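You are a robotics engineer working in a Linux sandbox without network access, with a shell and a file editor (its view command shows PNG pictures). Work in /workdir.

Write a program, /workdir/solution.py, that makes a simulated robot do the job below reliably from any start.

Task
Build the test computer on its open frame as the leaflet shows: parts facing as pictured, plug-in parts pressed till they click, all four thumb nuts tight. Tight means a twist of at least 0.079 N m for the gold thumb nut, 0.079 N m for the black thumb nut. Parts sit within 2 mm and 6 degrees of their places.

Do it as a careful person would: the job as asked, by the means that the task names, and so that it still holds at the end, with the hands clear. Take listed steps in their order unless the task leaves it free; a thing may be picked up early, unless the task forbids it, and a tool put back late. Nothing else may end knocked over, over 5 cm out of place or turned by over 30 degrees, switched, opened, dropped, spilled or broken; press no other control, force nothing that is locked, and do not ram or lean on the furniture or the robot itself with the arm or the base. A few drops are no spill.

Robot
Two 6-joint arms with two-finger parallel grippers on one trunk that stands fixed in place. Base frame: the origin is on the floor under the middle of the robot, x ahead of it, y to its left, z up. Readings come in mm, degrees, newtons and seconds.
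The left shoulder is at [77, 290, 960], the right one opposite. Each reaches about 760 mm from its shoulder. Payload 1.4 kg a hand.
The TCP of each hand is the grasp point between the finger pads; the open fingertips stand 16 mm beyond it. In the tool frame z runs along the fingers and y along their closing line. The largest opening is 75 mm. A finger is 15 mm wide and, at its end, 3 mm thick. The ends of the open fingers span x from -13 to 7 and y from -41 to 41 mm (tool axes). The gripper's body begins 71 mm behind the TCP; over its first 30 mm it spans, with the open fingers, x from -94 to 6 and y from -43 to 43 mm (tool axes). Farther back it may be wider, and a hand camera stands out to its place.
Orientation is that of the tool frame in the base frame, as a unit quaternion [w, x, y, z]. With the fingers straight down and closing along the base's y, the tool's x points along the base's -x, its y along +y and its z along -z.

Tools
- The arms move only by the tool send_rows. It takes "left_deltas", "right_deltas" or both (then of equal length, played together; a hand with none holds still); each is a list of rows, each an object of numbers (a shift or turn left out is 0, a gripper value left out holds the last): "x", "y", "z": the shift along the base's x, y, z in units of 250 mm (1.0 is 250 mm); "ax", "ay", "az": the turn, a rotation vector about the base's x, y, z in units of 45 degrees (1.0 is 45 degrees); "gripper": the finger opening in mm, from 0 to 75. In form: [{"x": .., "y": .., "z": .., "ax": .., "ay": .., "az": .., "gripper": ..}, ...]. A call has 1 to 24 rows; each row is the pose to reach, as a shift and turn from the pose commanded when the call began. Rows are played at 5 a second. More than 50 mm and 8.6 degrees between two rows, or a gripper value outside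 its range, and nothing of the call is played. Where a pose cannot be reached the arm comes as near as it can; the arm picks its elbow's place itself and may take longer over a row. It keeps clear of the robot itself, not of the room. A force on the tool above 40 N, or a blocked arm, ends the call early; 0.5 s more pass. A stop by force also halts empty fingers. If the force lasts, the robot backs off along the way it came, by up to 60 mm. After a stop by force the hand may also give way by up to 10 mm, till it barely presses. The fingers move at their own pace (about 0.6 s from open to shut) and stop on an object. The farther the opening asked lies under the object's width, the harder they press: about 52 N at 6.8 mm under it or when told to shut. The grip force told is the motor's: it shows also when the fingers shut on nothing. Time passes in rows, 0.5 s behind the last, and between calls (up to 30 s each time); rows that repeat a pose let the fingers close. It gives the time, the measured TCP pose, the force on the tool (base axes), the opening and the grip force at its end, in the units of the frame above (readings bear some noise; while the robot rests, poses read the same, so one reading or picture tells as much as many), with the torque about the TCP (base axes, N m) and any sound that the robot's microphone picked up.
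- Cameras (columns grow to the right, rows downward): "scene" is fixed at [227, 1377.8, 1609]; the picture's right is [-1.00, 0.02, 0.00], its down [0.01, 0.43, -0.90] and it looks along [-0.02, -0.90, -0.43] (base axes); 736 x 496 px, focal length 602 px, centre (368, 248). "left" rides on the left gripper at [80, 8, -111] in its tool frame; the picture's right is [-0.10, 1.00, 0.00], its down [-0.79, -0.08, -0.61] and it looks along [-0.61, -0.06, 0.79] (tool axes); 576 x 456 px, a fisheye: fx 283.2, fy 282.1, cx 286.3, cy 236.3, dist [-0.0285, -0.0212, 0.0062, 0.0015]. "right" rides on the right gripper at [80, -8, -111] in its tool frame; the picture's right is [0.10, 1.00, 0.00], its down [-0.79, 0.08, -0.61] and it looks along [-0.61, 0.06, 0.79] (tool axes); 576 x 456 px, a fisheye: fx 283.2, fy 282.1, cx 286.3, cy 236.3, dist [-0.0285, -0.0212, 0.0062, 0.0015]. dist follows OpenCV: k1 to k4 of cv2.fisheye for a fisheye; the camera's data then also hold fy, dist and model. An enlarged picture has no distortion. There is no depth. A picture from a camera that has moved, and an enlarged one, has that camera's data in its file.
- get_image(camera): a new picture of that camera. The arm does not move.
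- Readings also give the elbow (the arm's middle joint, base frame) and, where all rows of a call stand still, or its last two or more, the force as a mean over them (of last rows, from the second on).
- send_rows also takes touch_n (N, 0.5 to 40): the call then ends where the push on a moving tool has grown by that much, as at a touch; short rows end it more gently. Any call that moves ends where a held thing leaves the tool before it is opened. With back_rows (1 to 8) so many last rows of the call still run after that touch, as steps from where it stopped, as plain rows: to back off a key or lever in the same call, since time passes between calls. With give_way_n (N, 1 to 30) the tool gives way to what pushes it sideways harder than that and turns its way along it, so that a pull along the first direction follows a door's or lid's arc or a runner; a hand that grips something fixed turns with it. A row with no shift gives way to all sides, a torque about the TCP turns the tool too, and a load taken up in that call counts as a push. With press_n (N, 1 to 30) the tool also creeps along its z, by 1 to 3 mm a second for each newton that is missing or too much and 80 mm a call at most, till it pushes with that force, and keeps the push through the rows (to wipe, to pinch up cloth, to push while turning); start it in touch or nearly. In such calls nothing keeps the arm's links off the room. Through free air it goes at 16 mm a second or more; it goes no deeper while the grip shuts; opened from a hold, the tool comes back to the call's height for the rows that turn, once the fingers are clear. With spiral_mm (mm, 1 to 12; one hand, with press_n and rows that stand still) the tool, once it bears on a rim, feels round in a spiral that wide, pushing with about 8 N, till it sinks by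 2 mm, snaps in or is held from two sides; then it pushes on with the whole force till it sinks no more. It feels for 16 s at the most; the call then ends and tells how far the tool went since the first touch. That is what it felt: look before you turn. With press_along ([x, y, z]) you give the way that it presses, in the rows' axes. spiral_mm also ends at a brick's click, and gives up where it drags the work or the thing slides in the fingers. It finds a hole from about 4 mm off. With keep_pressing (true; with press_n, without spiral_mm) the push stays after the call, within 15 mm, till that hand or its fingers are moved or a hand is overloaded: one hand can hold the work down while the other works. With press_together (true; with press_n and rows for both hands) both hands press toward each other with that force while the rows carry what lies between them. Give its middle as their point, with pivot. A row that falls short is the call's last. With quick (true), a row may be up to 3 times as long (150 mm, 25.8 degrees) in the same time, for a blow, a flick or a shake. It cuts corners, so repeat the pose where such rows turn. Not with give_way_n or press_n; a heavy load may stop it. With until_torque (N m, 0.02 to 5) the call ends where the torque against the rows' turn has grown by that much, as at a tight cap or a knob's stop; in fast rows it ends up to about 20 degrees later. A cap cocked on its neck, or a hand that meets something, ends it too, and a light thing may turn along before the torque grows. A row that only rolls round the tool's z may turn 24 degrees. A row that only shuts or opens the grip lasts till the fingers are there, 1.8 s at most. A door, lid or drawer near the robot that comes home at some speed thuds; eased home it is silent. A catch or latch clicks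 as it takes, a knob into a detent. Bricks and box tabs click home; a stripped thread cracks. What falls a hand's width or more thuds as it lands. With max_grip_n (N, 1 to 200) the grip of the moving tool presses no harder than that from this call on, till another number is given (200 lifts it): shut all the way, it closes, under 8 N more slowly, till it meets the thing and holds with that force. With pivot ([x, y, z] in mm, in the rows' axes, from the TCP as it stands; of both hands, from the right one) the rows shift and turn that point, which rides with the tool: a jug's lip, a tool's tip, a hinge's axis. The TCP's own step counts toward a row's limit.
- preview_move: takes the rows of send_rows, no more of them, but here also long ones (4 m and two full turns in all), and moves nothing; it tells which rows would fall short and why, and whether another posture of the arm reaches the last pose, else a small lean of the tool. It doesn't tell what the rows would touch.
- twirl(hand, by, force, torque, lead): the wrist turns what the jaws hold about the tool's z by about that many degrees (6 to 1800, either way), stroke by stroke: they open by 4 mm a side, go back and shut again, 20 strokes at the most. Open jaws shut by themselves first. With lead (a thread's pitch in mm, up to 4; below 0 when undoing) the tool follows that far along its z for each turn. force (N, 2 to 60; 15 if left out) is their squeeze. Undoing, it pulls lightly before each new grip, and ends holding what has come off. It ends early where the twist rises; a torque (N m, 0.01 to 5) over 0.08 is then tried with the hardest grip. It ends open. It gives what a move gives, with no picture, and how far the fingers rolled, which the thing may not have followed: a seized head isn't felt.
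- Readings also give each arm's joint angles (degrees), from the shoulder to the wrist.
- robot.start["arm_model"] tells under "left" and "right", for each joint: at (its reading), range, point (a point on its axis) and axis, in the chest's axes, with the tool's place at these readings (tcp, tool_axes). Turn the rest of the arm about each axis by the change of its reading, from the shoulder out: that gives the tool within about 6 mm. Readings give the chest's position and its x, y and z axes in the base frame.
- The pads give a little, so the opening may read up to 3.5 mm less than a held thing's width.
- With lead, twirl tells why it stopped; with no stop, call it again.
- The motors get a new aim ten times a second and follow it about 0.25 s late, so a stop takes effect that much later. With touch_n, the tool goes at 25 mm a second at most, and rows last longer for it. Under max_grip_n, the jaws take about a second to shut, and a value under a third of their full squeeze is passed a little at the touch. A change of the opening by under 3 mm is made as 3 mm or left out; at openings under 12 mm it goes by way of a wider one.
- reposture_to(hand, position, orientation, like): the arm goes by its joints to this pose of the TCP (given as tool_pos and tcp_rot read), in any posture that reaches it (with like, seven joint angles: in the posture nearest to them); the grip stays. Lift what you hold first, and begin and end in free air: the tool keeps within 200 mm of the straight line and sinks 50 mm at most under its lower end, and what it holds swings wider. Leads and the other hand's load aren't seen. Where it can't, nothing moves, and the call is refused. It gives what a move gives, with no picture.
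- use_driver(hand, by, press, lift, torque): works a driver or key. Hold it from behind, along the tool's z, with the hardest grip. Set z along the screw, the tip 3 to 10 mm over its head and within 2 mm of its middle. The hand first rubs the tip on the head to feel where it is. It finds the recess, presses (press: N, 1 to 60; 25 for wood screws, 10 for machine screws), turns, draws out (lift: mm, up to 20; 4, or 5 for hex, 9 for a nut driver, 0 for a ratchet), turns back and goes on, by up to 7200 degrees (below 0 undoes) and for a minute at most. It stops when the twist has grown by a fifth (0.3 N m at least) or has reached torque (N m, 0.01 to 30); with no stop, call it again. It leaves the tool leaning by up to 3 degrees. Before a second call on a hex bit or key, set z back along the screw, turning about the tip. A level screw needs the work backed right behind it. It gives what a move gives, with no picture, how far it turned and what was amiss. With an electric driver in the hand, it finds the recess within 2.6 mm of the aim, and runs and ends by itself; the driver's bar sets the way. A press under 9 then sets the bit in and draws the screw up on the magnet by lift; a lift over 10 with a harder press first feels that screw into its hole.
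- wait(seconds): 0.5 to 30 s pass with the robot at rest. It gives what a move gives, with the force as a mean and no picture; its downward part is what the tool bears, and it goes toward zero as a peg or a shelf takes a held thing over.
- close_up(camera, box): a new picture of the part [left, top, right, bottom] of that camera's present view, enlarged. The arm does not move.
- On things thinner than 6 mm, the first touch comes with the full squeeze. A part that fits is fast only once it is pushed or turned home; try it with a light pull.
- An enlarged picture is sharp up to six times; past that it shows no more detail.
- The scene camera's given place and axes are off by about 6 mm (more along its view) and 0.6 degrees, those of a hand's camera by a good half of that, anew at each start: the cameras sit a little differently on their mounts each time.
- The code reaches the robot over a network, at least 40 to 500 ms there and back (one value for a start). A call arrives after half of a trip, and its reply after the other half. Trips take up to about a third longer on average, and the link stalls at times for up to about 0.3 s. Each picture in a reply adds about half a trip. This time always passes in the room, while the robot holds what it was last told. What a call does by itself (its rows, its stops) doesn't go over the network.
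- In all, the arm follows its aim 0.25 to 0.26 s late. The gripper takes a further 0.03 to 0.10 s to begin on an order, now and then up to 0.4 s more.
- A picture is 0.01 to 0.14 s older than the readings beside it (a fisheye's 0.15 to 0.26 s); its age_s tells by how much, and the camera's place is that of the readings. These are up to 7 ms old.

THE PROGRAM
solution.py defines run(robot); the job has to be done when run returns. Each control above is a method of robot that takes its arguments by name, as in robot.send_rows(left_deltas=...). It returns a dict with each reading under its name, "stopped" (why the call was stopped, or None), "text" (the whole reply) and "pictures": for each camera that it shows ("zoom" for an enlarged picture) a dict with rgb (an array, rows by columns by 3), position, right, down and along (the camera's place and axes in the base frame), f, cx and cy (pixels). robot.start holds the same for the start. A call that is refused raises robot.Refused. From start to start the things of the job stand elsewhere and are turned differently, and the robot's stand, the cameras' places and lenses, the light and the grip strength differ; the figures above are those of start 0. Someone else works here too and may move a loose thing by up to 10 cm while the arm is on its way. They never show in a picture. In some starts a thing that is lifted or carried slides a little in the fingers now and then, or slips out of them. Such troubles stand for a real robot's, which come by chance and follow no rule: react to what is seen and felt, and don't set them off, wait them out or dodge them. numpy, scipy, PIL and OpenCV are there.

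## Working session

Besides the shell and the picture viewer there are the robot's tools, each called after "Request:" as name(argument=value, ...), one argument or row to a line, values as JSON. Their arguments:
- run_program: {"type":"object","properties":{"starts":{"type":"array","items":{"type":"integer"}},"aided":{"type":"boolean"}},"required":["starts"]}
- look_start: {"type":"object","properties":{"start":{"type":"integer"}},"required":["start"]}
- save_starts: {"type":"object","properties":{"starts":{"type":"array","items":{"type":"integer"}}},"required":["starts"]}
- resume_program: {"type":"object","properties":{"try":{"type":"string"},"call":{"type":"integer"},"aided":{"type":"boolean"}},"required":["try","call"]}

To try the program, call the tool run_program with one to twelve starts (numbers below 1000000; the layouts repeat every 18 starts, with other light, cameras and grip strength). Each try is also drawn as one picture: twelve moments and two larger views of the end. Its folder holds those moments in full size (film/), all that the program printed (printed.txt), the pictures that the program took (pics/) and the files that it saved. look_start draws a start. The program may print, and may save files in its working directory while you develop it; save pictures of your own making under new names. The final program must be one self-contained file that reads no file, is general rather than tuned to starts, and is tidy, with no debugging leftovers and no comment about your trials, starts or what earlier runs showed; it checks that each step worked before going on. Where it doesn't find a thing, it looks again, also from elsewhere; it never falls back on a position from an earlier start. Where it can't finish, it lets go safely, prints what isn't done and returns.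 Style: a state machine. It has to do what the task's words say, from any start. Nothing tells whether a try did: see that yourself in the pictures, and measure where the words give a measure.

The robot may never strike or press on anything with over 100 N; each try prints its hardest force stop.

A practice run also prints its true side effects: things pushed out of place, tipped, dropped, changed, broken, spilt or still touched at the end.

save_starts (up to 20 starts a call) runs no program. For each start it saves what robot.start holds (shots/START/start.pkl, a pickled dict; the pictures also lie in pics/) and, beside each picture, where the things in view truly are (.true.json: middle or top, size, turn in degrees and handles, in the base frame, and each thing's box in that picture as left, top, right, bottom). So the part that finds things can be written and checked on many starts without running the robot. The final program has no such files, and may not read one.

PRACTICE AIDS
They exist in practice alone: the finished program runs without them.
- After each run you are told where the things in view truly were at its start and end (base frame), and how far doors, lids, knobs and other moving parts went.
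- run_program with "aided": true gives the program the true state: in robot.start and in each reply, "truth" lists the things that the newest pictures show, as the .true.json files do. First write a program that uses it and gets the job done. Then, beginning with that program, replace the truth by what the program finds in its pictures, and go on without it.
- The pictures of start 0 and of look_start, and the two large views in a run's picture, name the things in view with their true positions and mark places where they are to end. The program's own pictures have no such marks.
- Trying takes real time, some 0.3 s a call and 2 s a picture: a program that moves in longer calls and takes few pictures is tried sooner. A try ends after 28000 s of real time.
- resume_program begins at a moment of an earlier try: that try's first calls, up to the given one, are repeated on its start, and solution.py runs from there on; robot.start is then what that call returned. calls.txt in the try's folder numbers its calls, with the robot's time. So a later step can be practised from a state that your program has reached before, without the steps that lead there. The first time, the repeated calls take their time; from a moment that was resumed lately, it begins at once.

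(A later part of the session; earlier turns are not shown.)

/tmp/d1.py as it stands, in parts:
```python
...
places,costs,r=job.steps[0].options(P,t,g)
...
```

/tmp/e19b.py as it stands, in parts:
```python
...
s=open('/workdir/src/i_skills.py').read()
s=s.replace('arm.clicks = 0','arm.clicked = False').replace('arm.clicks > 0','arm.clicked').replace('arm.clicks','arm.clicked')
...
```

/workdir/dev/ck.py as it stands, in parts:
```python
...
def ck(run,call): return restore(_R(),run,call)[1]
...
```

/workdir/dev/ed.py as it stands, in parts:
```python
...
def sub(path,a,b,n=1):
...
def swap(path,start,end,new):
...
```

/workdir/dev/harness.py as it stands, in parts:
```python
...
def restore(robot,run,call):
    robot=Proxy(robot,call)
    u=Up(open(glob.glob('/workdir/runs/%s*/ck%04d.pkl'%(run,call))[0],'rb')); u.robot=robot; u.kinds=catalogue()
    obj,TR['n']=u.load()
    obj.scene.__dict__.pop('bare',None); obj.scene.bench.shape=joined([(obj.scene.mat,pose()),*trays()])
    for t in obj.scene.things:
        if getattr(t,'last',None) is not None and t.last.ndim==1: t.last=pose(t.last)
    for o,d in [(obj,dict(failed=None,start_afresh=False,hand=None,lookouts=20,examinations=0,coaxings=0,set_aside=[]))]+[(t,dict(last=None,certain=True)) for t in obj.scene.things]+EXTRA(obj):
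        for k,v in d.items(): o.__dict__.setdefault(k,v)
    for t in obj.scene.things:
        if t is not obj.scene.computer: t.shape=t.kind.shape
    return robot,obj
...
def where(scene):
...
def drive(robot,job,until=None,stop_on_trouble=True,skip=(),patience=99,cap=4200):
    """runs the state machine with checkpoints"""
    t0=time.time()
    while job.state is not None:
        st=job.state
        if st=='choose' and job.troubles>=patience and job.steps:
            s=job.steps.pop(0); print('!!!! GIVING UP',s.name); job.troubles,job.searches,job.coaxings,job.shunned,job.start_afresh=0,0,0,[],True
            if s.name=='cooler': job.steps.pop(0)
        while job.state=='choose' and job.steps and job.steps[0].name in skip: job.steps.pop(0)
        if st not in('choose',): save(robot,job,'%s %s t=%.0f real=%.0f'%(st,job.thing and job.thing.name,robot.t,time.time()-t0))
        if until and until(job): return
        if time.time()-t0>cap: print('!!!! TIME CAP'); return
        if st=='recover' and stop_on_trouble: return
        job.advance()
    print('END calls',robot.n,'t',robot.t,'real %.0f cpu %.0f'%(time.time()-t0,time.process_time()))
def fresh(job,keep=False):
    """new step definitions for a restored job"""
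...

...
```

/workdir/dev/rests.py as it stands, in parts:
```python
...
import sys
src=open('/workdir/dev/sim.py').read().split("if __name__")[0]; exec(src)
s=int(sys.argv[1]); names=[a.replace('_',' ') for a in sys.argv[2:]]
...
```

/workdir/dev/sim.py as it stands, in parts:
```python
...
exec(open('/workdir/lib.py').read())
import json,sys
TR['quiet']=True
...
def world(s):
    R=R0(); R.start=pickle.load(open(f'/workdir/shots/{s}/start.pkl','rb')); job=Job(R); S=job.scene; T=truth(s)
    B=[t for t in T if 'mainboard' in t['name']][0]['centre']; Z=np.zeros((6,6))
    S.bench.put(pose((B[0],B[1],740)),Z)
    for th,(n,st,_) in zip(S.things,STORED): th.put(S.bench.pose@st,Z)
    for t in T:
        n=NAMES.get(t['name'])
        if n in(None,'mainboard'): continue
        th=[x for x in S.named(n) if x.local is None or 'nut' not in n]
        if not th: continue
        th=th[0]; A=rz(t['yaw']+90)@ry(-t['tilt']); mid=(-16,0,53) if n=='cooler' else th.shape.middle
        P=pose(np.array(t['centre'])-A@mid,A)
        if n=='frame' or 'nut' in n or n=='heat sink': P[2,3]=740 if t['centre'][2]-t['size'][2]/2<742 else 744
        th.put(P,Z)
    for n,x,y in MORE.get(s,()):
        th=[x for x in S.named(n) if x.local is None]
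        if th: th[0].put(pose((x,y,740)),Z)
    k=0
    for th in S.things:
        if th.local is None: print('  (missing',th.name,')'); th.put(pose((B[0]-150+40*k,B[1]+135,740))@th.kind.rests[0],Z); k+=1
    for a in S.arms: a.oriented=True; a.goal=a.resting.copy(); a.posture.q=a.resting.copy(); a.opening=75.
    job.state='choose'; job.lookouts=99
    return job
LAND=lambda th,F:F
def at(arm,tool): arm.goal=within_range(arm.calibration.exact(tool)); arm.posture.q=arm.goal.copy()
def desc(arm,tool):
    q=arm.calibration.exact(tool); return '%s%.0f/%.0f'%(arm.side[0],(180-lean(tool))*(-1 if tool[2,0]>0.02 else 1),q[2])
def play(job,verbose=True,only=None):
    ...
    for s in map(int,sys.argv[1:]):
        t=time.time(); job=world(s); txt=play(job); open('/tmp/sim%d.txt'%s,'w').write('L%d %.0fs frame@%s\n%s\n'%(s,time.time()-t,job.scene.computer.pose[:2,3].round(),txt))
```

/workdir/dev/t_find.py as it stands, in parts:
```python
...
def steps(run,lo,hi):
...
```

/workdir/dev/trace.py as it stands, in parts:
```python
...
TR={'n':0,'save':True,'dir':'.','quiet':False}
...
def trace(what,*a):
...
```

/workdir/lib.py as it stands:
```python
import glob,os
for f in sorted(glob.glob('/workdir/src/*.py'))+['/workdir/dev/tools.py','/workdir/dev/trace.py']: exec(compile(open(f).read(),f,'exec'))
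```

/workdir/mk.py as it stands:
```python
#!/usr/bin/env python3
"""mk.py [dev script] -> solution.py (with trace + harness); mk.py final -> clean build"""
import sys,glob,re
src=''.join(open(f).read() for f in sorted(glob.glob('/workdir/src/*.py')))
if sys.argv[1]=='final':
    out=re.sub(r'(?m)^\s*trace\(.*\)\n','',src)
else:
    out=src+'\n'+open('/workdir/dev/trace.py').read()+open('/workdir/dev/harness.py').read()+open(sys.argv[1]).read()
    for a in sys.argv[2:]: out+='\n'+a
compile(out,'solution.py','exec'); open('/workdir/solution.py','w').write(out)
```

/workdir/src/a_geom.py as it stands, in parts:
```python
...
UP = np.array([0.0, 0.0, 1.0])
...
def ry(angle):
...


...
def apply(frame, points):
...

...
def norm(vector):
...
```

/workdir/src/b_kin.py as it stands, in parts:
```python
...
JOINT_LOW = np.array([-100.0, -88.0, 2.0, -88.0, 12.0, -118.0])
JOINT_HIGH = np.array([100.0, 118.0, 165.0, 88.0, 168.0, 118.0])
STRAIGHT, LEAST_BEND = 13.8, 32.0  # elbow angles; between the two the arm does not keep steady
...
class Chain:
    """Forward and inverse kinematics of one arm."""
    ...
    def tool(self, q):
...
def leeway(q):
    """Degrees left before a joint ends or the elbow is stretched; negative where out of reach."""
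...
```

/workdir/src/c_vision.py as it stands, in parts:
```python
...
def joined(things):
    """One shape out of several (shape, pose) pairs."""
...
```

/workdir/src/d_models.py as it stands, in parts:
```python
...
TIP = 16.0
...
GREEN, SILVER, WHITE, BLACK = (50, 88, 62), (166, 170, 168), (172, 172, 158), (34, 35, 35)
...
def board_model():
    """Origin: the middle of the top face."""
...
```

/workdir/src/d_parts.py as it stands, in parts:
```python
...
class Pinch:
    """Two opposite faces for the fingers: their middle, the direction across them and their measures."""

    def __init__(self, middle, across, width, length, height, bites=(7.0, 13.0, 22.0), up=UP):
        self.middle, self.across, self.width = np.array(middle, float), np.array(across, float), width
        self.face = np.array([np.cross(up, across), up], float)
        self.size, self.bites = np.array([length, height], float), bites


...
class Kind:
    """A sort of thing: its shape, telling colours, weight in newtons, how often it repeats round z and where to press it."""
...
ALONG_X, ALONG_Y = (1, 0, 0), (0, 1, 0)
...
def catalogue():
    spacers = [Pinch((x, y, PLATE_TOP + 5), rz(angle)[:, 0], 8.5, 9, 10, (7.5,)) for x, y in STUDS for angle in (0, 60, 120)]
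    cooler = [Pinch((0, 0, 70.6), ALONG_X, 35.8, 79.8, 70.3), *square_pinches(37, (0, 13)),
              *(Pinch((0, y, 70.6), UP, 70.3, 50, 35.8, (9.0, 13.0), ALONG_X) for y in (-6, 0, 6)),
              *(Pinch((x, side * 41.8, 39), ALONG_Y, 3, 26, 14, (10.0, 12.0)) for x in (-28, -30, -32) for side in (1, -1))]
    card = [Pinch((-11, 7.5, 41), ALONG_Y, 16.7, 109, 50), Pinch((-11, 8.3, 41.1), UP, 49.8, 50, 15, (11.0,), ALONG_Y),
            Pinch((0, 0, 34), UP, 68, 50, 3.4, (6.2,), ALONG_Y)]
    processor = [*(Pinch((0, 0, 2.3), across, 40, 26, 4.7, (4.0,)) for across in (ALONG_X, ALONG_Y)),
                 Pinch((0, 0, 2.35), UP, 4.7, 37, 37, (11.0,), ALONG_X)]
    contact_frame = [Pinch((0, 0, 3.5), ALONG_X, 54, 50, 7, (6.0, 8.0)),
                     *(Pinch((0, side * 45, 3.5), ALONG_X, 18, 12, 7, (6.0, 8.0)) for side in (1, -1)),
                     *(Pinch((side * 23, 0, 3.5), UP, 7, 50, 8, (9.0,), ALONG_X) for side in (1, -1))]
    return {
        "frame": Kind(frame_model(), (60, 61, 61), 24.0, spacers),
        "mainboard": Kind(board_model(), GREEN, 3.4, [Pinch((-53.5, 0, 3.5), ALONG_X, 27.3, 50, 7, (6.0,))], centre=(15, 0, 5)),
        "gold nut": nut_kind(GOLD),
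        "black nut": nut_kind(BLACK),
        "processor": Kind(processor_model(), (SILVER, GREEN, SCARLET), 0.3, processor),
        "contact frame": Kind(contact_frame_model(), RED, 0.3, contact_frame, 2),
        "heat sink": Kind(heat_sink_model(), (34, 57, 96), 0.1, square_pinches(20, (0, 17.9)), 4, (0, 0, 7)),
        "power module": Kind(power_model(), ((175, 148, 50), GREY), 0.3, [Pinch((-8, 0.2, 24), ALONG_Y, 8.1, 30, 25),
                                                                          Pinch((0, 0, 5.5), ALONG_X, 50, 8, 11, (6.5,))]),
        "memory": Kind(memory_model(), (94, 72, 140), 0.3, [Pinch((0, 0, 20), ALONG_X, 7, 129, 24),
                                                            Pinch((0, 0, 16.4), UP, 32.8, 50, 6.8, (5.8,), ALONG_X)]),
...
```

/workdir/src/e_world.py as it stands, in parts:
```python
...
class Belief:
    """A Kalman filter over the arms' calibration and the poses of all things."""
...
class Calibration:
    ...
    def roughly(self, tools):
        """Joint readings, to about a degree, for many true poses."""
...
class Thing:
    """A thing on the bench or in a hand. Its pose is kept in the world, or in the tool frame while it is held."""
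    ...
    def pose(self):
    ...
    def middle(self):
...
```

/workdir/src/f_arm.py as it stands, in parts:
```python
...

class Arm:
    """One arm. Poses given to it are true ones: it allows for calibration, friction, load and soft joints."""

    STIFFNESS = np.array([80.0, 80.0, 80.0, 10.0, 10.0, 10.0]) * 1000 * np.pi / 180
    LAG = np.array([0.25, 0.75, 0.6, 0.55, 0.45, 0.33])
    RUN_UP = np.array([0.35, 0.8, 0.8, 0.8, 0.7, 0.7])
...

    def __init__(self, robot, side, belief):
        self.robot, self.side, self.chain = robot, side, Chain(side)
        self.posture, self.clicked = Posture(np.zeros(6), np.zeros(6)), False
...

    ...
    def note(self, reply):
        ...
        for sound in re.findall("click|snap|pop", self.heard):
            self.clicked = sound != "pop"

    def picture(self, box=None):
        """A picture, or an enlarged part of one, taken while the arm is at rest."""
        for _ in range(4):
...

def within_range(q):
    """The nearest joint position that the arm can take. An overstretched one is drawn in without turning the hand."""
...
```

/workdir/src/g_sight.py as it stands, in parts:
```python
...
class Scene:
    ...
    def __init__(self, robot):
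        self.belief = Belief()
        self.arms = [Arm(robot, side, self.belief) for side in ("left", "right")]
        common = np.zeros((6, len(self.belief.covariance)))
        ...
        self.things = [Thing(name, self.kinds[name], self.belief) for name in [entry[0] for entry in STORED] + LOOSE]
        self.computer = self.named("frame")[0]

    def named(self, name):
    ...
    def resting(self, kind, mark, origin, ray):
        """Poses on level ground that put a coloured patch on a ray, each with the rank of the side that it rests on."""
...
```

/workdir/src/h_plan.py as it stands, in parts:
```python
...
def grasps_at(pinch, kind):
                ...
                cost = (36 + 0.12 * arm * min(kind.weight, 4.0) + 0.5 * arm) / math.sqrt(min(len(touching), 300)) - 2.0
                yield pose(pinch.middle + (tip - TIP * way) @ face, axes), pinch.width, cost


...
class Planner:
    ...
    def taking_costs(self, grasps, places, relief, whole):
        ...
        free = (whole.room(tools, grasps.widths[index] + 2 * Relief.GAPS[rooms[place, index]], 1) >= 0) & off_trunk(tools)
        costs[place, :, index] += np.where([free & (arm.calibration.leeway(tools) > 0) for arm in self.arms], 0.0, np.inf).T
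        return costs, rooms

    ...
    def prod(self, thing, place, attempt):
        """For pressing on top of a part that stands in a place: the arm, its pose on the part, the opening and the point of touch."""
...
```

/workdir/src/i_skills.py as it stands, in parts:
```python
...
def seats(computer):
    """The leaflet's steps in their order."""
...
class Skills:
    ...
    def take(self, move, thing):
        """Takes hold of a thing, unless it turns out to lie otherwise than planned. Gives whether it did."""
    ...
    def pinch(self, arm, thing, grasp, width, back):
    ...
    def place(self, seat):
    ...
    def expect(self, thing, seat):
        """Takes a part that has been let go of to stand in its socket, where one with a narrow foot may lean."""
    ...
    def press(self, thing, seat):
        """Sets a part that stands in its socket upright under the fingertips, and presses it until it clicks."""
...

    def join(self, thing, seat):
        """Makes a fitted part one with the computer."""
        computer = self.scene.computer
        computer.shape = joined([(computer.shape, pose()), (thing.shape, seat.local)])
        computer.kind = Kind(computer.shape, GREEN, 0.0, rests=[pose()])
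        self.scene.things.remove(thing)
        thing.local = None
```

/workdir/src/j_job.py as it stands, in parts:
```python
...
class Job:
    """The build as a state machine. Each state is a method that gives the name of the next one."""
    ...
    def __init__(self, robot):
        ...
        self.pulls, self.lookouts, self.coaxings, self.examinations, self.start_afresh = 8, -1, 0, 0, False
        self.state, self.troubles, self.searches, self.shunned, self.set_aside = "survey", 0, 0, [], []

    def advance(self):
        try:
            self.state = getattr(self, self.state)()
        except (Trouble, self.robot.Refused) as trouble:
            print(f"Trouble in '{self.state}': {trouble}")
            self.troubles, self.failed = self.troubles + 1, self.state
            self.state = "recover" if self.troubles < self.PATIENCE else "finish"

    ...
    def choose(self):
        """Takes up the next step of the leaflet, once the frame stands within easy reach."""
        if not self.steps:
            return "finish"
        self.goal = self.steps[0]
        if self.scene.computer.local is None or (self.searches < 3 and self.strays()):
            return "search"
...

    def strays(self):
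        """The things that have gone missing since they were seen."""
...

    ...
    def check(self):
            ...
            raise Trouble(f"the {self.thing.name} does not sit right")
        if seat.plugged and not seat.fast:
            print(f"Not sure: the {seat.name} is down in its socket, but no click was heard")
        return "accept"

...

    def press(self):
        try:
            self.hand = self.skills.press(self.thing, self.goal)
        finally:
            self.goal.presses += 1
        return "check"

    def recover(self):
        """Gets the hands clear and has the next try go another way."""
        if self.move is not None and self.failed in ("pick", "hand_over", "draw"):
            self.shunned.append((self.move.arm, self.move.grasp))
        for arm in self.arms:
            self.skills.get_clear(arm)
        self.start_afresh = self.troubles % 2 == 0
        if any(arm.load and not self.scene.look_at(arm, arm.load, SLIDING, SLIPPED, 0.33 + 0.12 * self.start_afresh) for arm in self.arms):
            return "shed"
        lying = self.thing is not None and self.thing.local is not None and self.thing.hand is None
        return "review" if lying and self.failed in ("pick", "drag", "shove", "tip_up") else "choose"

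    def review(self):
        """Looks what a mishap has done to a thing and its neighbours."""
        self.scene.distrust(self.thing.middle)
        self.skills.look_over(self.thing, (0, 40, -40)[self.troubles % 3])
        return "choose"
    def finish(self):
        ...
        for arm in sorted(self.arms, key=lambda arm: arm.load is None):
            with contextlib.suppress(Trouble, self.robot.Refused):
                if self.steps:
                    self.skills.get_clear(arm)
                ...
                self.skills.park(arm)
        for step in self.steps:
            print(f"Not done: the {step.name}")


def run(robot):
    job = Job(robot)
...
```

```bash
cd /workdir; grep -hE "#[0-9]+ (get_image|close_up|wait|reposture_to)" runs/*/printed.txt | head -5; python3 - <<'E'
exec(open('/workdir/dev/ed.py').read())
# --- ear
sub('f_arm','''class Arm:
    """One arm.''','''class Ear:
    """Counts the push fits that have clicked home and not popped out again, and keeps where a hand was at the last pop."""

    def __init__(self):
        self.clicks, self.popped = 0, None


class Arm:
    """One arm.''')
sub('f_arm','''    def __init__(self, robot, side, belief):
        self.robot, self.side, self.chain = robot, side, Chain(side)''','''    def __init__(self, robot, side, belief, ear):
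        self.robot, self.side, self.chain, self.ear = robot, side, Chain(side), ear''')
sub('f_arm','''            self.clicked = sound != "pop"
''','''            self.clicked = sound != "pop"
            self.ear.clicks += 1 if self.clicked else -1
            self.ear.popped = self.ear.popped if self.clicked else self.tool[:3, 3]
''')
sub('g_sight','''        self.belief = Belief()
        self.arms = [Arm(robot, side, self.belief) for side in ("left", "right")]''','''        self.belief, self.ear = Belief(), Ear()
        self.arms = [Arm(robot, side, self.belief, self.ear) for side in ("left", "right")]''')
sub('g_sight','''        self.computer = self.named("frame")[0]
''','''        self.computer, self.fitted = self.named("frame")[0], {}
''')
swap('i_skills','    def join(self, thing, seat):','        thing.local = None\n','''    def join(self, thing, seat):
        """Makes a fitted part one with the computer."""
        self.scene.fitted[seat] = thing
        self.scene.things.remove(thing)
        self.reshape()

    def reshape(self):
        scene = self.scene
        parts = [(thing.shape, seat.local) for seat, thing in scene.fitted.items()]
        scene.computer.shape = joined([(scene.kinds["frame"].shape, pose()), *parts])
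        scene.computer.kind = Kind(scene.computer.shape, GREEN, 0.0, rests=[pose()])

    def press_again(self, seat):
        """Presses a part that has been fitted once more."""
        thing, seat.fast = self.scene.fitted.pop(seat), False
        self.scene.things.append(thing)
        self.reshape()
        self.expect(thing, seat)
        try:
            self.press(thing, seat)
        finally:
            self.join(thing, seat)
''')
E
tail -32 src/i_skills.py; cat dev/ed.py
```

```text
   #854 reposture_to ['heard: thud, thud'] None []
    def inspect(self, arm, thing, seat):
        """Looks at a part that has been let go of. Gives its sideways error and its least and greatest height over its place."""
        arm.grip(75)
        if not self.sight_in(arm, thing, seat):
            return np.inf, np.inf, np.inf
        across, heights = self.miss(thing, seat)
        trace("inspect", across, heights.min(), heights.max())
        return norm(across), *heights

    def join(self, thing, seat):
        """Makes a fitted part one with the computer."""
        self.scene.fitted[seat] = thing
        self.scene.things.remove(thing)
        self.reshape()

    def reshape(self):
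        scene = self.scene
        parts = [(thing.shape, seat.local) for seat, thing in scene.fitted.items()]
        scene.computer.shape = joined([(scene.kinds["frame"].shape, pose()), *parts])
        scene.computer.kind = Kind(scene.computer.shape, GREEN, 0.0, rests=[pose()])

    def press_again(self, seat):
        """Presses a part that has been fitted once more."""
        thing, seat.fast = self.scene.fitted.pop(seat), False
        self.scene.things.append(thing)
        self.reshape()
        self.expect(thing, seat)
        try:
            self.press(thing, seat)
        finally:
            self.join(thing, seat)
        thing.local = None
import os
def _path(p):
    return '/workdir/src/'+[f for f in sorted(os.listdir('/workdir/src')) if f.startswith(p)][0] if '/' not in p else p
def sub(path,a,b,n=1):
    path=_path(path)
    s=open(path).read(); assert s.count(a)>=1,(path,a); assert n==0 or s.count(a)==1,('many',path,a); open(path,'w').write(s.replace(a,b))
def swap(path,start,end,new):
    path=_path(path)
    s=open(path).read(); assert start in s,(path,start); i=s.index(start); j=s.index(end,i+1) if end else len(s); open(path,'w').write(s[:i]+new+s[j:])
```

```bash
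cd /workdir; python3 - <<'E'
exec(open('/workdir/dev/ed.py').read())
sub('i_skills','''            self.join(thing, seat)
        thing.local = None
''','''            self.join(thing, seat)
''')
sub('i_skills','''        self.scene.things.remove(thing)
        self.reshape()
''','''        self.scene.things.remove(thing)
        thing.local = None
        self.reshape()
''')
sub('j_job','''        if not self.steps:
            return "finish"
        self.goal = self.steps[0]
''','''        if self.loosened():
            return "press_again"
        if not self.steps:
            return "finish"
        self.goal = self.steps[0]
''')
sub('j_job','''    def strays(self):''','''    def unclicked(self):
        """How many of the fitted plug-in parts have not clicked, or have popped out again."""
        return sum(seat.plugged for seat in self.scene.fitted) - self.scene.ear.clicks

    def loosened(self):
        """Whether a fitted part has popped out and the hands are free to see to it."""
        free = self.scene.computer.local is not None and not any(arm.load for arm in self.arms)
        return free and self.scene.ear.popped is not None and self.unclicked() > 0 and len(self.pressed_again) < 10

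    def strays(self):''')
sub('j_job','''        if seat.plugged and not seat.fast:
            print(f"Not sure: the {seat.name} is down in its socket, but no click was heard")
''','')
sub('j_job','''    def press(self):
        try:
            self.hand = self.skills.press(self.thing, self.goal)
        finally:
            self.goal.presses += 1
        return "check"
''','''    def press(self):
        if self.loosened():
            return "press_again"
        try:
            self.hand = self.skills.press(self.thing, self.goal)
        finally:
            self.goal.presses += 1
        return "check"

    def press_again(self):
        """Presses the fitted part that is most likely the one that has popped out."""
        def unlikeliness(seat):
            top = apply(self.skills.place(seat), self.scene.fitted[seat].kind.crown)
            return norm(top - self.scene.ear.popped) + 60.0 * self.pressed_again.count(seat)

        seat = min((seat for seat in self.scene.fitted if seat.plugged), key=unlikeliness)
        seat.presses = min(self.pressed_again.count(seat), 2)
        self.pressed_again.append(seat)
        self.skills.press_again(seat)
        if self.unclicked() <= 0:
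            self.pressed_again = []
        return "choose"
''')
sub('j_job','''        self.state, self.troubles, self.searches, self.shunned, self.set_aside = "survey", 0, 0, [], []
''','''        self.state, self.troubles, self.searches = "survey", 0, 0
        self.shunned, self.set_aside, self.pressed_again = [], [], []
''')
sub('j_job','''        for step in self.steps:
            print(f"Not done: the {step.name}")
''','''        for step in self.steps:
            print(f"Not done: the {step.name}")
        if self.unclicked() > 0:
            print(f"Not done: {self.unclicked()} of the plug-in parts sit in their sockets but were not heard to click home")
''')
# --- stand-off may be drawn in
swap('f_arm','def within_range(q):',None,'''def drawn_in(q):
    """Joint positions with an overstretched elbow bent a little, without turning the hand."""
    short = np.maximum(LEAST_BEND - q[..., 2:3], 0.0)
    return q + short * (0, 0, 1, -1, 0, 0) + np.minimum(short, LEAST_BEND - STRAIGHT) / 2 * (0, -1, 0, 1, 0, 0)


def within_range(q):
    """The nearest joint position that the arm can take."""
    return np.clip(drawn_in(q), JOINT_LOW, JOINT_HIGH)
''')
sub('h_plan','''        costs[place, :, index] += np.where([free & (arm.calibration.leeway(tools) > 0) for arm in self.arms], 0.0, np.inf).T
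''','''        q = np.array([arm.calibration.roughly(tools) for arm in self.arms])
        free = free & (leeway(drawn_in(q)) > 0) & (q[..., 2] > STRAIGHT + 3.0)
        costs[place, :, index] += np.where(free, 0.3 * np.maximum(LEAST_BEND - q[..., 2], 0.0), np.inf).T
''')
# --- leaning pinches for the board
sub('d_parts','''    """Two opposite faces for the fingers: their middle, the direction across them and their measures."""

    def __init__(self, middle, across, width, length, height, bites=(7.0, 13.0, 22.0), up=UP):
        self.middle, self.across, self.width = np.array(middle, float), np.array(across, float), width
''','''    """Two opposite faces for the fingers: their middle, the direction across them, their measures and a cost."""

    def __init__(self, middle, across, width, length, height, bites=(7.0, 13.0, 22.0), up=UP, cost=0.0):
        self.middle, self.across, self.width, self.cost = np.array(middle, float), np.array(across, float), width, cost
''')
sub('d_parts','''        "mainboard": Kind(board_model(), GREEN, 3.4, [Pinch((-53.5, 0, 3.5), ALONG_X, 27.3, 50, 7, (6.0,))], centre=(15, 0, 5)),
''','''        "mainboard": Kind(board_model(), GREEN, 3.4, board, centre=(15, 0, 5)),
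''')
sub('d_parts','''    cooler = [Pinch((0, 0, 70.6)''','''    board = [Pinch((-53.5, 0, 3.5), ry(-lean)[:, 0], 27.3, 50, 7, (6.0 - 0.15 * lean,), ry(-lean)[:, 2], 5.0 * lean) for lean in (0, 3, 6)]
    cooler = [Pinch((0, 0, 70.6)''')
sub('h_plan','''                yield pose(pinch.middle + (tip - TIP * way) @ face, axes), pinch.width, cost''','''                yield pose(pinch.middle + (tip - TIP * way) @ face, axes), pinch.width, cost + pinch.cost''')
sub('/workdir/dev/harness.py','''    for t in obj.scene.things:
        if t is not obj.scene.computer''','''    if not hasattr(obj.scene,'ear'):
        obj.scene.ear=Ear(); obj.scene.fitted={}; obj.pressed_again=[]
        for a in obj.arms: a.ear=obj.scene.ear
    for t in obj.scene.things:
        if t is not obj.scene.computer''')
E
grep -n "def ry" -A4 src/a_geom.py; OMP_NUM_THREADS=1 python3 /tmp/d1.py 2>&1 | sed -n '/^0 \[/,/-----/p' | grep -v "take \[inf inf\]" | cut -c1-200; grep -n "SLIPPED\b.*=\|SLIDING.*=" src/*.py | head -3
```

```text
37:def ry(angle):
38-    return turn((0, angle, 0))
39-
40-
41-def rz(angle):
1 [-54.   0.  17.] [ 0.  0. -1.] [ 0. -1.  0.] take [6.3 inf] stand [4.8 inf] put [ inf 15.3]
12 [-54.   8.  18.] [ 0.   -0.5  -0.87] [ 0.    0.87 -0.5 ] take [7.5 inf] stand [5.4 inf] put [6.6 inf]
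14 [-54.   4.  18.] [ 0.   -0.26 -0.97] [ 0.    0.97 -0.26] take [8.1 inf] stand [6.1 inf] put [4.2 inf]
15 [-54.   4.  18.] [ 0.   -0.26 -0.97] [ 0.   -0.97  0.26] take [6.9 inf] stand [5.3 inf] put [6.2 inf]
16 [-54.   0.  17.] [ 0.05  0.   -1.  ] [-0.  1.  0.] take [5.8 inf] stand [5.8 inf] put [inf inf]
17 [-54.   0.  17.] [ 0.05  0.   -1.  ] [ 0. -1.  0.] take [4.1 inf] stand [4.1 inf] put [inf inf]
20 [-54.   9.  18.] [ 0.05 -0.5  -0.86] [-0.03 -0.87  0.5 ] take [4.3 inf] stand [4.3 inf] put [9.4 inf]
21 [-54.   4.  19.] [ 0.05 -0.26 -0.96] [-0.01 -0.97  0.26] take [2.8 inf] stand [2.8 inf] put [inf inf]
-----
src/g_sight.py:23:SLIDING, SLIPPED = variances((0.15, 0.05, 0.15, 0.08, 0.3, 0.08)), variances((5.0, 0.7, 5.0, 2.0, 14.0, 2.0))
```

```bash
cd /workdir; python3 - <<'E'
exec(open('/workdir/dev/ed.py').read())
sub('d_parts','for lean in (0, 3, 6)]','for lean in (0, 3)]')
sub('/workdir/dev/sim.py',"""    job.state='choose'; job.lookouts=99
""","""    job.state='choose'; job.lookouts=99
    cal={'far':(-16,4,12,-5.),'near':(23,-5,0,5.)}.get(os.environ.get('CAL'))
    for a in S.arms if cal else ():
        a.calibration.values[:3]=cal[:3]; a.calibration.values[9]=cal[3]
""")
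sub('/workdir/dev/sim.py',"open('/tmp/sim%d.txt'%s,'w')","open('/tmp/sim%d%s.txt'%(s,os.environ.get('CAL','')),'w')")
sub('/workdir/dev/sim.py',"import json,sys","import json,sys,os")
E
cat > /tmp/d3.py <<'E'
import sys
src=open('/workdir/dev/sim.py').read().split("if __name__")[0]
exec(src); exec(open('/workdir/dev/harness.py').read()); TR['quiet']=True
class _R: start={}; Refused=type('Refused',(Exception,),{})
job=restore(_R(),sys.argv[1],int(sys.argv[2]))[1]; job.state='choose'; fresh(job)
for a in job.arms: a.goal=a.resting.copy(); a.posture.q=a.resting.copy(); a.opening=75.
print(play(job))
E
export OMP_NUM_THREADS=1; (timeout 300 python3 /tmp/d3.py 063_start20 290 > /tmp/d3.out 2>&1 &) ; CAL=far timeout 300 python3 dev/sim.py 2; sleep 5; cat /tmp/d3.out | cut -c1-260; cat /tmp/sim2far.txt | cut -c1-260
```

```text
  mainboard(15): pick w27 l15/37 SEAT l15/74 gap7 
  gold nut(3): pick w14 l15/90 SEAT l15/99 gap7 stroke230 tilt0 
  gold nut(4): pick w14 r15/89 SEAT r15/94 gap7 stroke230 tilt0 
  processor(9): pick w40 l-15/83 SEAT l-15/64 gap5 
  contact frame(8): pick w54 l-15/89 SEAT l-15/64 gap5 
  heat sink(4): pick w20 l15/78 SEAT l15/71 gap5 31N prod l5/61o0=31N 
  black nut(5): pick w14 l15/106 SEAT l15/53 gap7 stroke220 tilt10 
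  drag black nut [-56.  35.] o0 l64/41 
  black nut(21): pick w14 l45/39 SEAT l45/66 gap7 stroke160 tilt20 
  power module(3): pick w8 r15/98 SEAT r15/71 gap7 29N prod r10/63o0=28N 
  memory(3): pick w7 r15/89 SEAT r15/61 gap7 29N prod l10/54o0=31N 
  memory(6): pick w7 r15/85 SEAT r15/69 gap3 30N prod l10/63o0=32N 
  cooler(24): pick w37 r28/89 over r-49/132 -> w36 l56/68 SEAT l-15/58 gap7 21N prod l-15/50o0=22N 
  fan(28): pick w25 r30/48 over r53/132 -> w25 l-54/123 SEAT l-30/85 gap7 16N prod l20/49o28=29N 
  button(34): pick w16 l15/60 down@450,279 l90 l15/93 
  button(20): pick w16 l-15/92 down@410,-130 l21 l54/68 
  button(3): pick w16 r0/94 SEAT r0/75 gap7 35N prod r5/80o0=35N 
  drive(5): pick w7 r15/50 SEAT r15/70 gap7 27N prod r5/57o0=26N 
  card(14): pick w17 r30/86 SEAT r30/52 gap7 16N prod l0/63o50=31N
L2 67s frame@[482.  -2.]

  black nut(2): pick w14 l0/90 down@430,380 l0 l0/95 
  heat sink(3): pick w20 l-15/61 down@510,380 l0 l-15/74 
  gold nut(4): pick w14 r15/88 down@480,-350 l0 r15/83 
  button(6): pick w16 l-45/98 down@550,380 l0 l45/110 draw65 draw65 draw50 draw25 
  mainboard(11): pick w27 l15/42 SEAT l15/73 gap7 
  gold nut(3): pick w14 l15/93 SEAT l15/98 gap7 stroke230 tilt0 
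  gold nut(5): pick w14 r15/83 SEAT r15/93 gap7 stroke230 tilt0 
  processor(55): pick w40 l15/99 SEAT l15/37 gap7 
  contact frame(11): pick w18 l15/91 SEAT l15/51 gap7 
  heat sink(4): pick w20 l15/81 SEAT l15/70 gap5 31N prod l5/59o0=31N 
  black nut(5): pick w14 l15/108 SEAT l15/52 gap7 stroke170 tilt20 
  drag black nut [-50.  37.] o0 l64/45 
  black nut(21): pick w14 l45/39 SEAT l45/80 gap7 stroke160 tilt20 
  power module(3): pick w8 r15/97 SEAT r15/70 gap7 30N prod r10/62o0=29N 
  memory(3): pick w7 r15/91 SEAT r15/60 gap7 29N prod l10/53o0=30N 
  memory(6): pick w7 r15/87 SEAT r15/68 gap3 31N prod l10/62o0=32N 
  cooler(27): pick w37 r28/88 over r-56/109 -> w36 l64/130 SEAT l-30/75 gap7 16N prod l25/50o0=22N 
  fan(27): pick w25 r15/45 down@480,-470 l0 r15/74 
  fan(11): pick w25 r-15/83 SEAT r-15/68 gap7 21N prod l20/49o28=28N 
  button(12): pick w16 l30/92 SEAT l30/57 gap7 21N prod r5/79o0=35N 
  drive(5): pick w7 r15/51 SEAT r15/69 gap7 28N prod r5/56o0=27N 
  card(14): pick w17 r30/84 SEAT r30/54 gap7 17N prod l10/62o0=29N
```

```bash
cd /workdir
grep -n "press_again\|loosened\|unclicked" src/*.py | cut -c1-140; cat > /tmp/d4.py <<'E'
exec(open('/workdir/dev/ck.py').read())
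# rebuild 'fitted' for an old checkpoint and drive the press_again bookkeeping with a stub
job=ck('063_start21',847); S=job.scene; K=job.skills
allseats=seats(S.computer); done=allseats[:len(allseats)-len(job.steps)]
for s in done:
    t=Thing(s.name,S.kinds[s.name],S.belief); S.fitted[s]=t
K.reshape(); S.ear.clicks=5; S.ear.popped=np.array([440.,168,885]); job.goal.fast=True
def stub(thing,seat):
    try:
        a,touch,o,p=job.planner.prod(thing,K.place(seat),seat.presses); print('  press',seat.name,a.side,o,(K.place(seat)@touch)[:3,2].round(2),thing.middle.round(1))
    except Trouble as e: print('  no prod',seat.name); raise
    if len(job.pressed_again)==int(sys.argv[1]): S.ear.clicks+=1
K.press=stub; K.get_clear=lambda arm:None
job.state='accept'
for _ in range(40):
    print(job.state,job.unclicked(),len(S.things),len(S.fitted)); job.advance()
    if job.state not in('choose','press_again','recover'): print('->',job.state); break
E
OMP_NUM_THREADS=1 timeout 250 python3 /tmp/d4.py 7 2>&1 | cut -c1-160
```

```text
src/i_skills.py:779:    def press_again(self, seat):
src/j_job.py:37:        if self.loosened():
src/j_job.py:38:            return "press_again"
src/j_job.py:67:    def unclicked(self):
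src/j_job.py:71:    def loosened(self):
src/j_job.py:74:        return free and self.scene.ear.popped is not None and self.unclicked() > 0 and len(self.pressed_again) < 10
src/j_job.py:227:        if self.loosened():
src/j_job.py:228:            return "press_again"
src/j_job.py:235:    def press_again(self):
src/j_job.py:244:        self.skills.press_again(seat)
src/j_job.py:245:        if self.unclicked() <= 0:
src/j_job.py:278:        if self.unclicked() > 0:
src/j_job.py:279:            print(f"Not done: {self.unclicked()} of the plug-in parts sit in their sockets but were not heard to click home
accept 0 5 12
choose 1 4 13
press_again 1 4 13
  press fan left 28.0 [ 0.08 -0.   -1.  ] [438.9 168.2 843.6]
choose 1 4 13
press_again 1 4 13
  press cooler left 0.0 [-0.01 -0.   -1.  ] [457.1 167.6 825.6]
choose 1 4 13
press_again 1 4 13
  press fan left 28.0 [ 0.08 -0.   -1.  ] [438.9 168.2 843.6]
choose 1 4 13
press_again 1 4 13
  press memory left 0.0 [ 0.34 -0.01 -0.94] [412.9 180.8 781.9]
choose 1 4 13
press_again 1 4 13
  press cooler left 30.309999999999995 [ 0.08 -0.   -1.  ] [457.1 167.6 825.6]
choose 1 4 13
press_again 1 4 13
  press memory left 0.0 [ 0.08 -0.   -1.  ] [393.9 181.4 782. ]
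choose 1 4 13
press_again 1 4 13
  press power module left 0.0 [-0.09  0.   -1.  ] [450.7 104.2 785.6]
choose 0 4 13
choose button
-> coax
```

```bash
cd /workdir; cat dev/trace.py | head -40; python3 - <<'E'
exec(open('/workdir/dev/ed.py').read())
sub('j_job','''        except (Trouble, self.robot.Refused) as trouble:
            print(f"Trouble in '{self.state}': {trouble}")
''','''        except Exception as trouble:
            print(f"Trouble in '{self.state}': {trouble}")
            trace("why", trouble, (Trouble, self.robot.Refused))
''')
sub('j_job','''            with contextlib.suppress(Trouble, self.robot.Refused):
                if self.steps:''','''            with contextlib.suppress(Exception):
                if self.steps:''')
E
cat q.sh
```

```text
import pickle, time, os
np.set_printoptions(linewidth=200,suppress=True,precision=2)
TR={'n':0,'save':True,'dir':'.','quiet':False}
def overlay(view,things,others=(),most=1500):
    im=np.ascontiguousarray(np.clip(view.rgb,0,255).astype(np.uint8))
    for k,(sh,T) in enumerate(things):
        o=Outline(view,sh,T,others,most)
        for p,w in zip(view.project(apply(T,o.points)),o.weight):
            cv2.circle(im,(int(round(p[0]*8)),int(round(p[1]*8))),6,(255,0,255) if w==1 else (255,255,0) if w>.5 else (0,255,255),-1,cv2.LINE_AA,3)
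    return im
def trace(what,*a):
    if what in('measure','identify'):
        name,m,good,view,scene=a; TR['n']+=1
        if not TR['quiet']: print('%03d %s %-13s %s q%.2f s%.2f c%.2f n%d su%.1f tw%s @%s'%(TR['n'],what[:4],name,'ok ' if good else 'BAD',m.quality,m.support,m.colours,m.count,m.surprise,m.twist.round(1),m.frame[:3,3].round(1)))
        if TR['save']:
            im=overlay(view,[(m.shape,m.frame)],m.others)[::-1,::-1].copy()
            cv2.putText(im,'%d %s %.2f'%(TR['n'],name,m.quality),(4,18),0,.6,(0,255,0) if good else (255,0,0),2)
            cv2.imwrite(os.path.join(TR['dir'],'m%03d.jpg'%TR['n']),im[...,::-1],[cv2.IMWRITE_JPEG_QUALITY,88])
    elif not TR['quiet']: print(what,*[np.round(x,2) if isinstance(x,(np.ndarray,float)) else x for x in a])
#!/bin/bash
for r in $@; do echo "#### $r  (swinging $(grep -c swinging runs/$r/printed.txt))"; grep -E "^Trouble|GIVING|^coax|Not |^dragged|^shoved|^drawn|^tipped|heard: (pop|thud|crack)|checkpoint.*(accept|shed|search|press|refit) |TIME CAP|^END|Error|^hole.* 0\.[0-6][0-9]* [-0-9.]*$" runs/$r/printed.txt | sed 's/; the commanded pose is now the measured one//; s/== checkpoint //; s/ real=[0-9]*//' | awk '{k=$2" "$3" "$4; if($2=="search"){n++; next}; if(n){printf "(%d searches) ",n; n=0}; if($2=="accept"||$2=="press"||$2=="refit") printf "%s; ", $0; else print "\n  " $0}' | grep -v '^$' | cut -c1-420; echo; done
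```

```bash
cd /workdir; python3 - <<'E'
exec(open('/workdir/dev/ed.py').read())
sub('/workdir/dev/trace.py',"""def trace(what,*a):
    if what in""","""def trace(what,*a):
    if what=='why':
        import traceback
        if not isinstance(a[0],a[1]): print('Error:',''.join(traceback.format_exception(a[0]))[-900:])
    elif what in""")
sub('/workdir/dev/harness.py',"if s.name=='cooler': job.steps.pop(0)","if s.name=='cooler': job.steps.pop(0)\n            if s.name=='mainboard': return")
sub('/workdir/q.sh','(accept|shed|search|press|refit) ','(accept|shed|search|press|press_again|refit) ')
sub('/workdir/q.sh','$2=="press"||','$2=="press"||$2=="press_again"||')
E
./mk.py dev/go.py "OPT.update(patience=8,cap=6300)"; python3 -c "import ast;ast.parse(open('/workdir/solution.py').read())"
```

```text
(no output)
```

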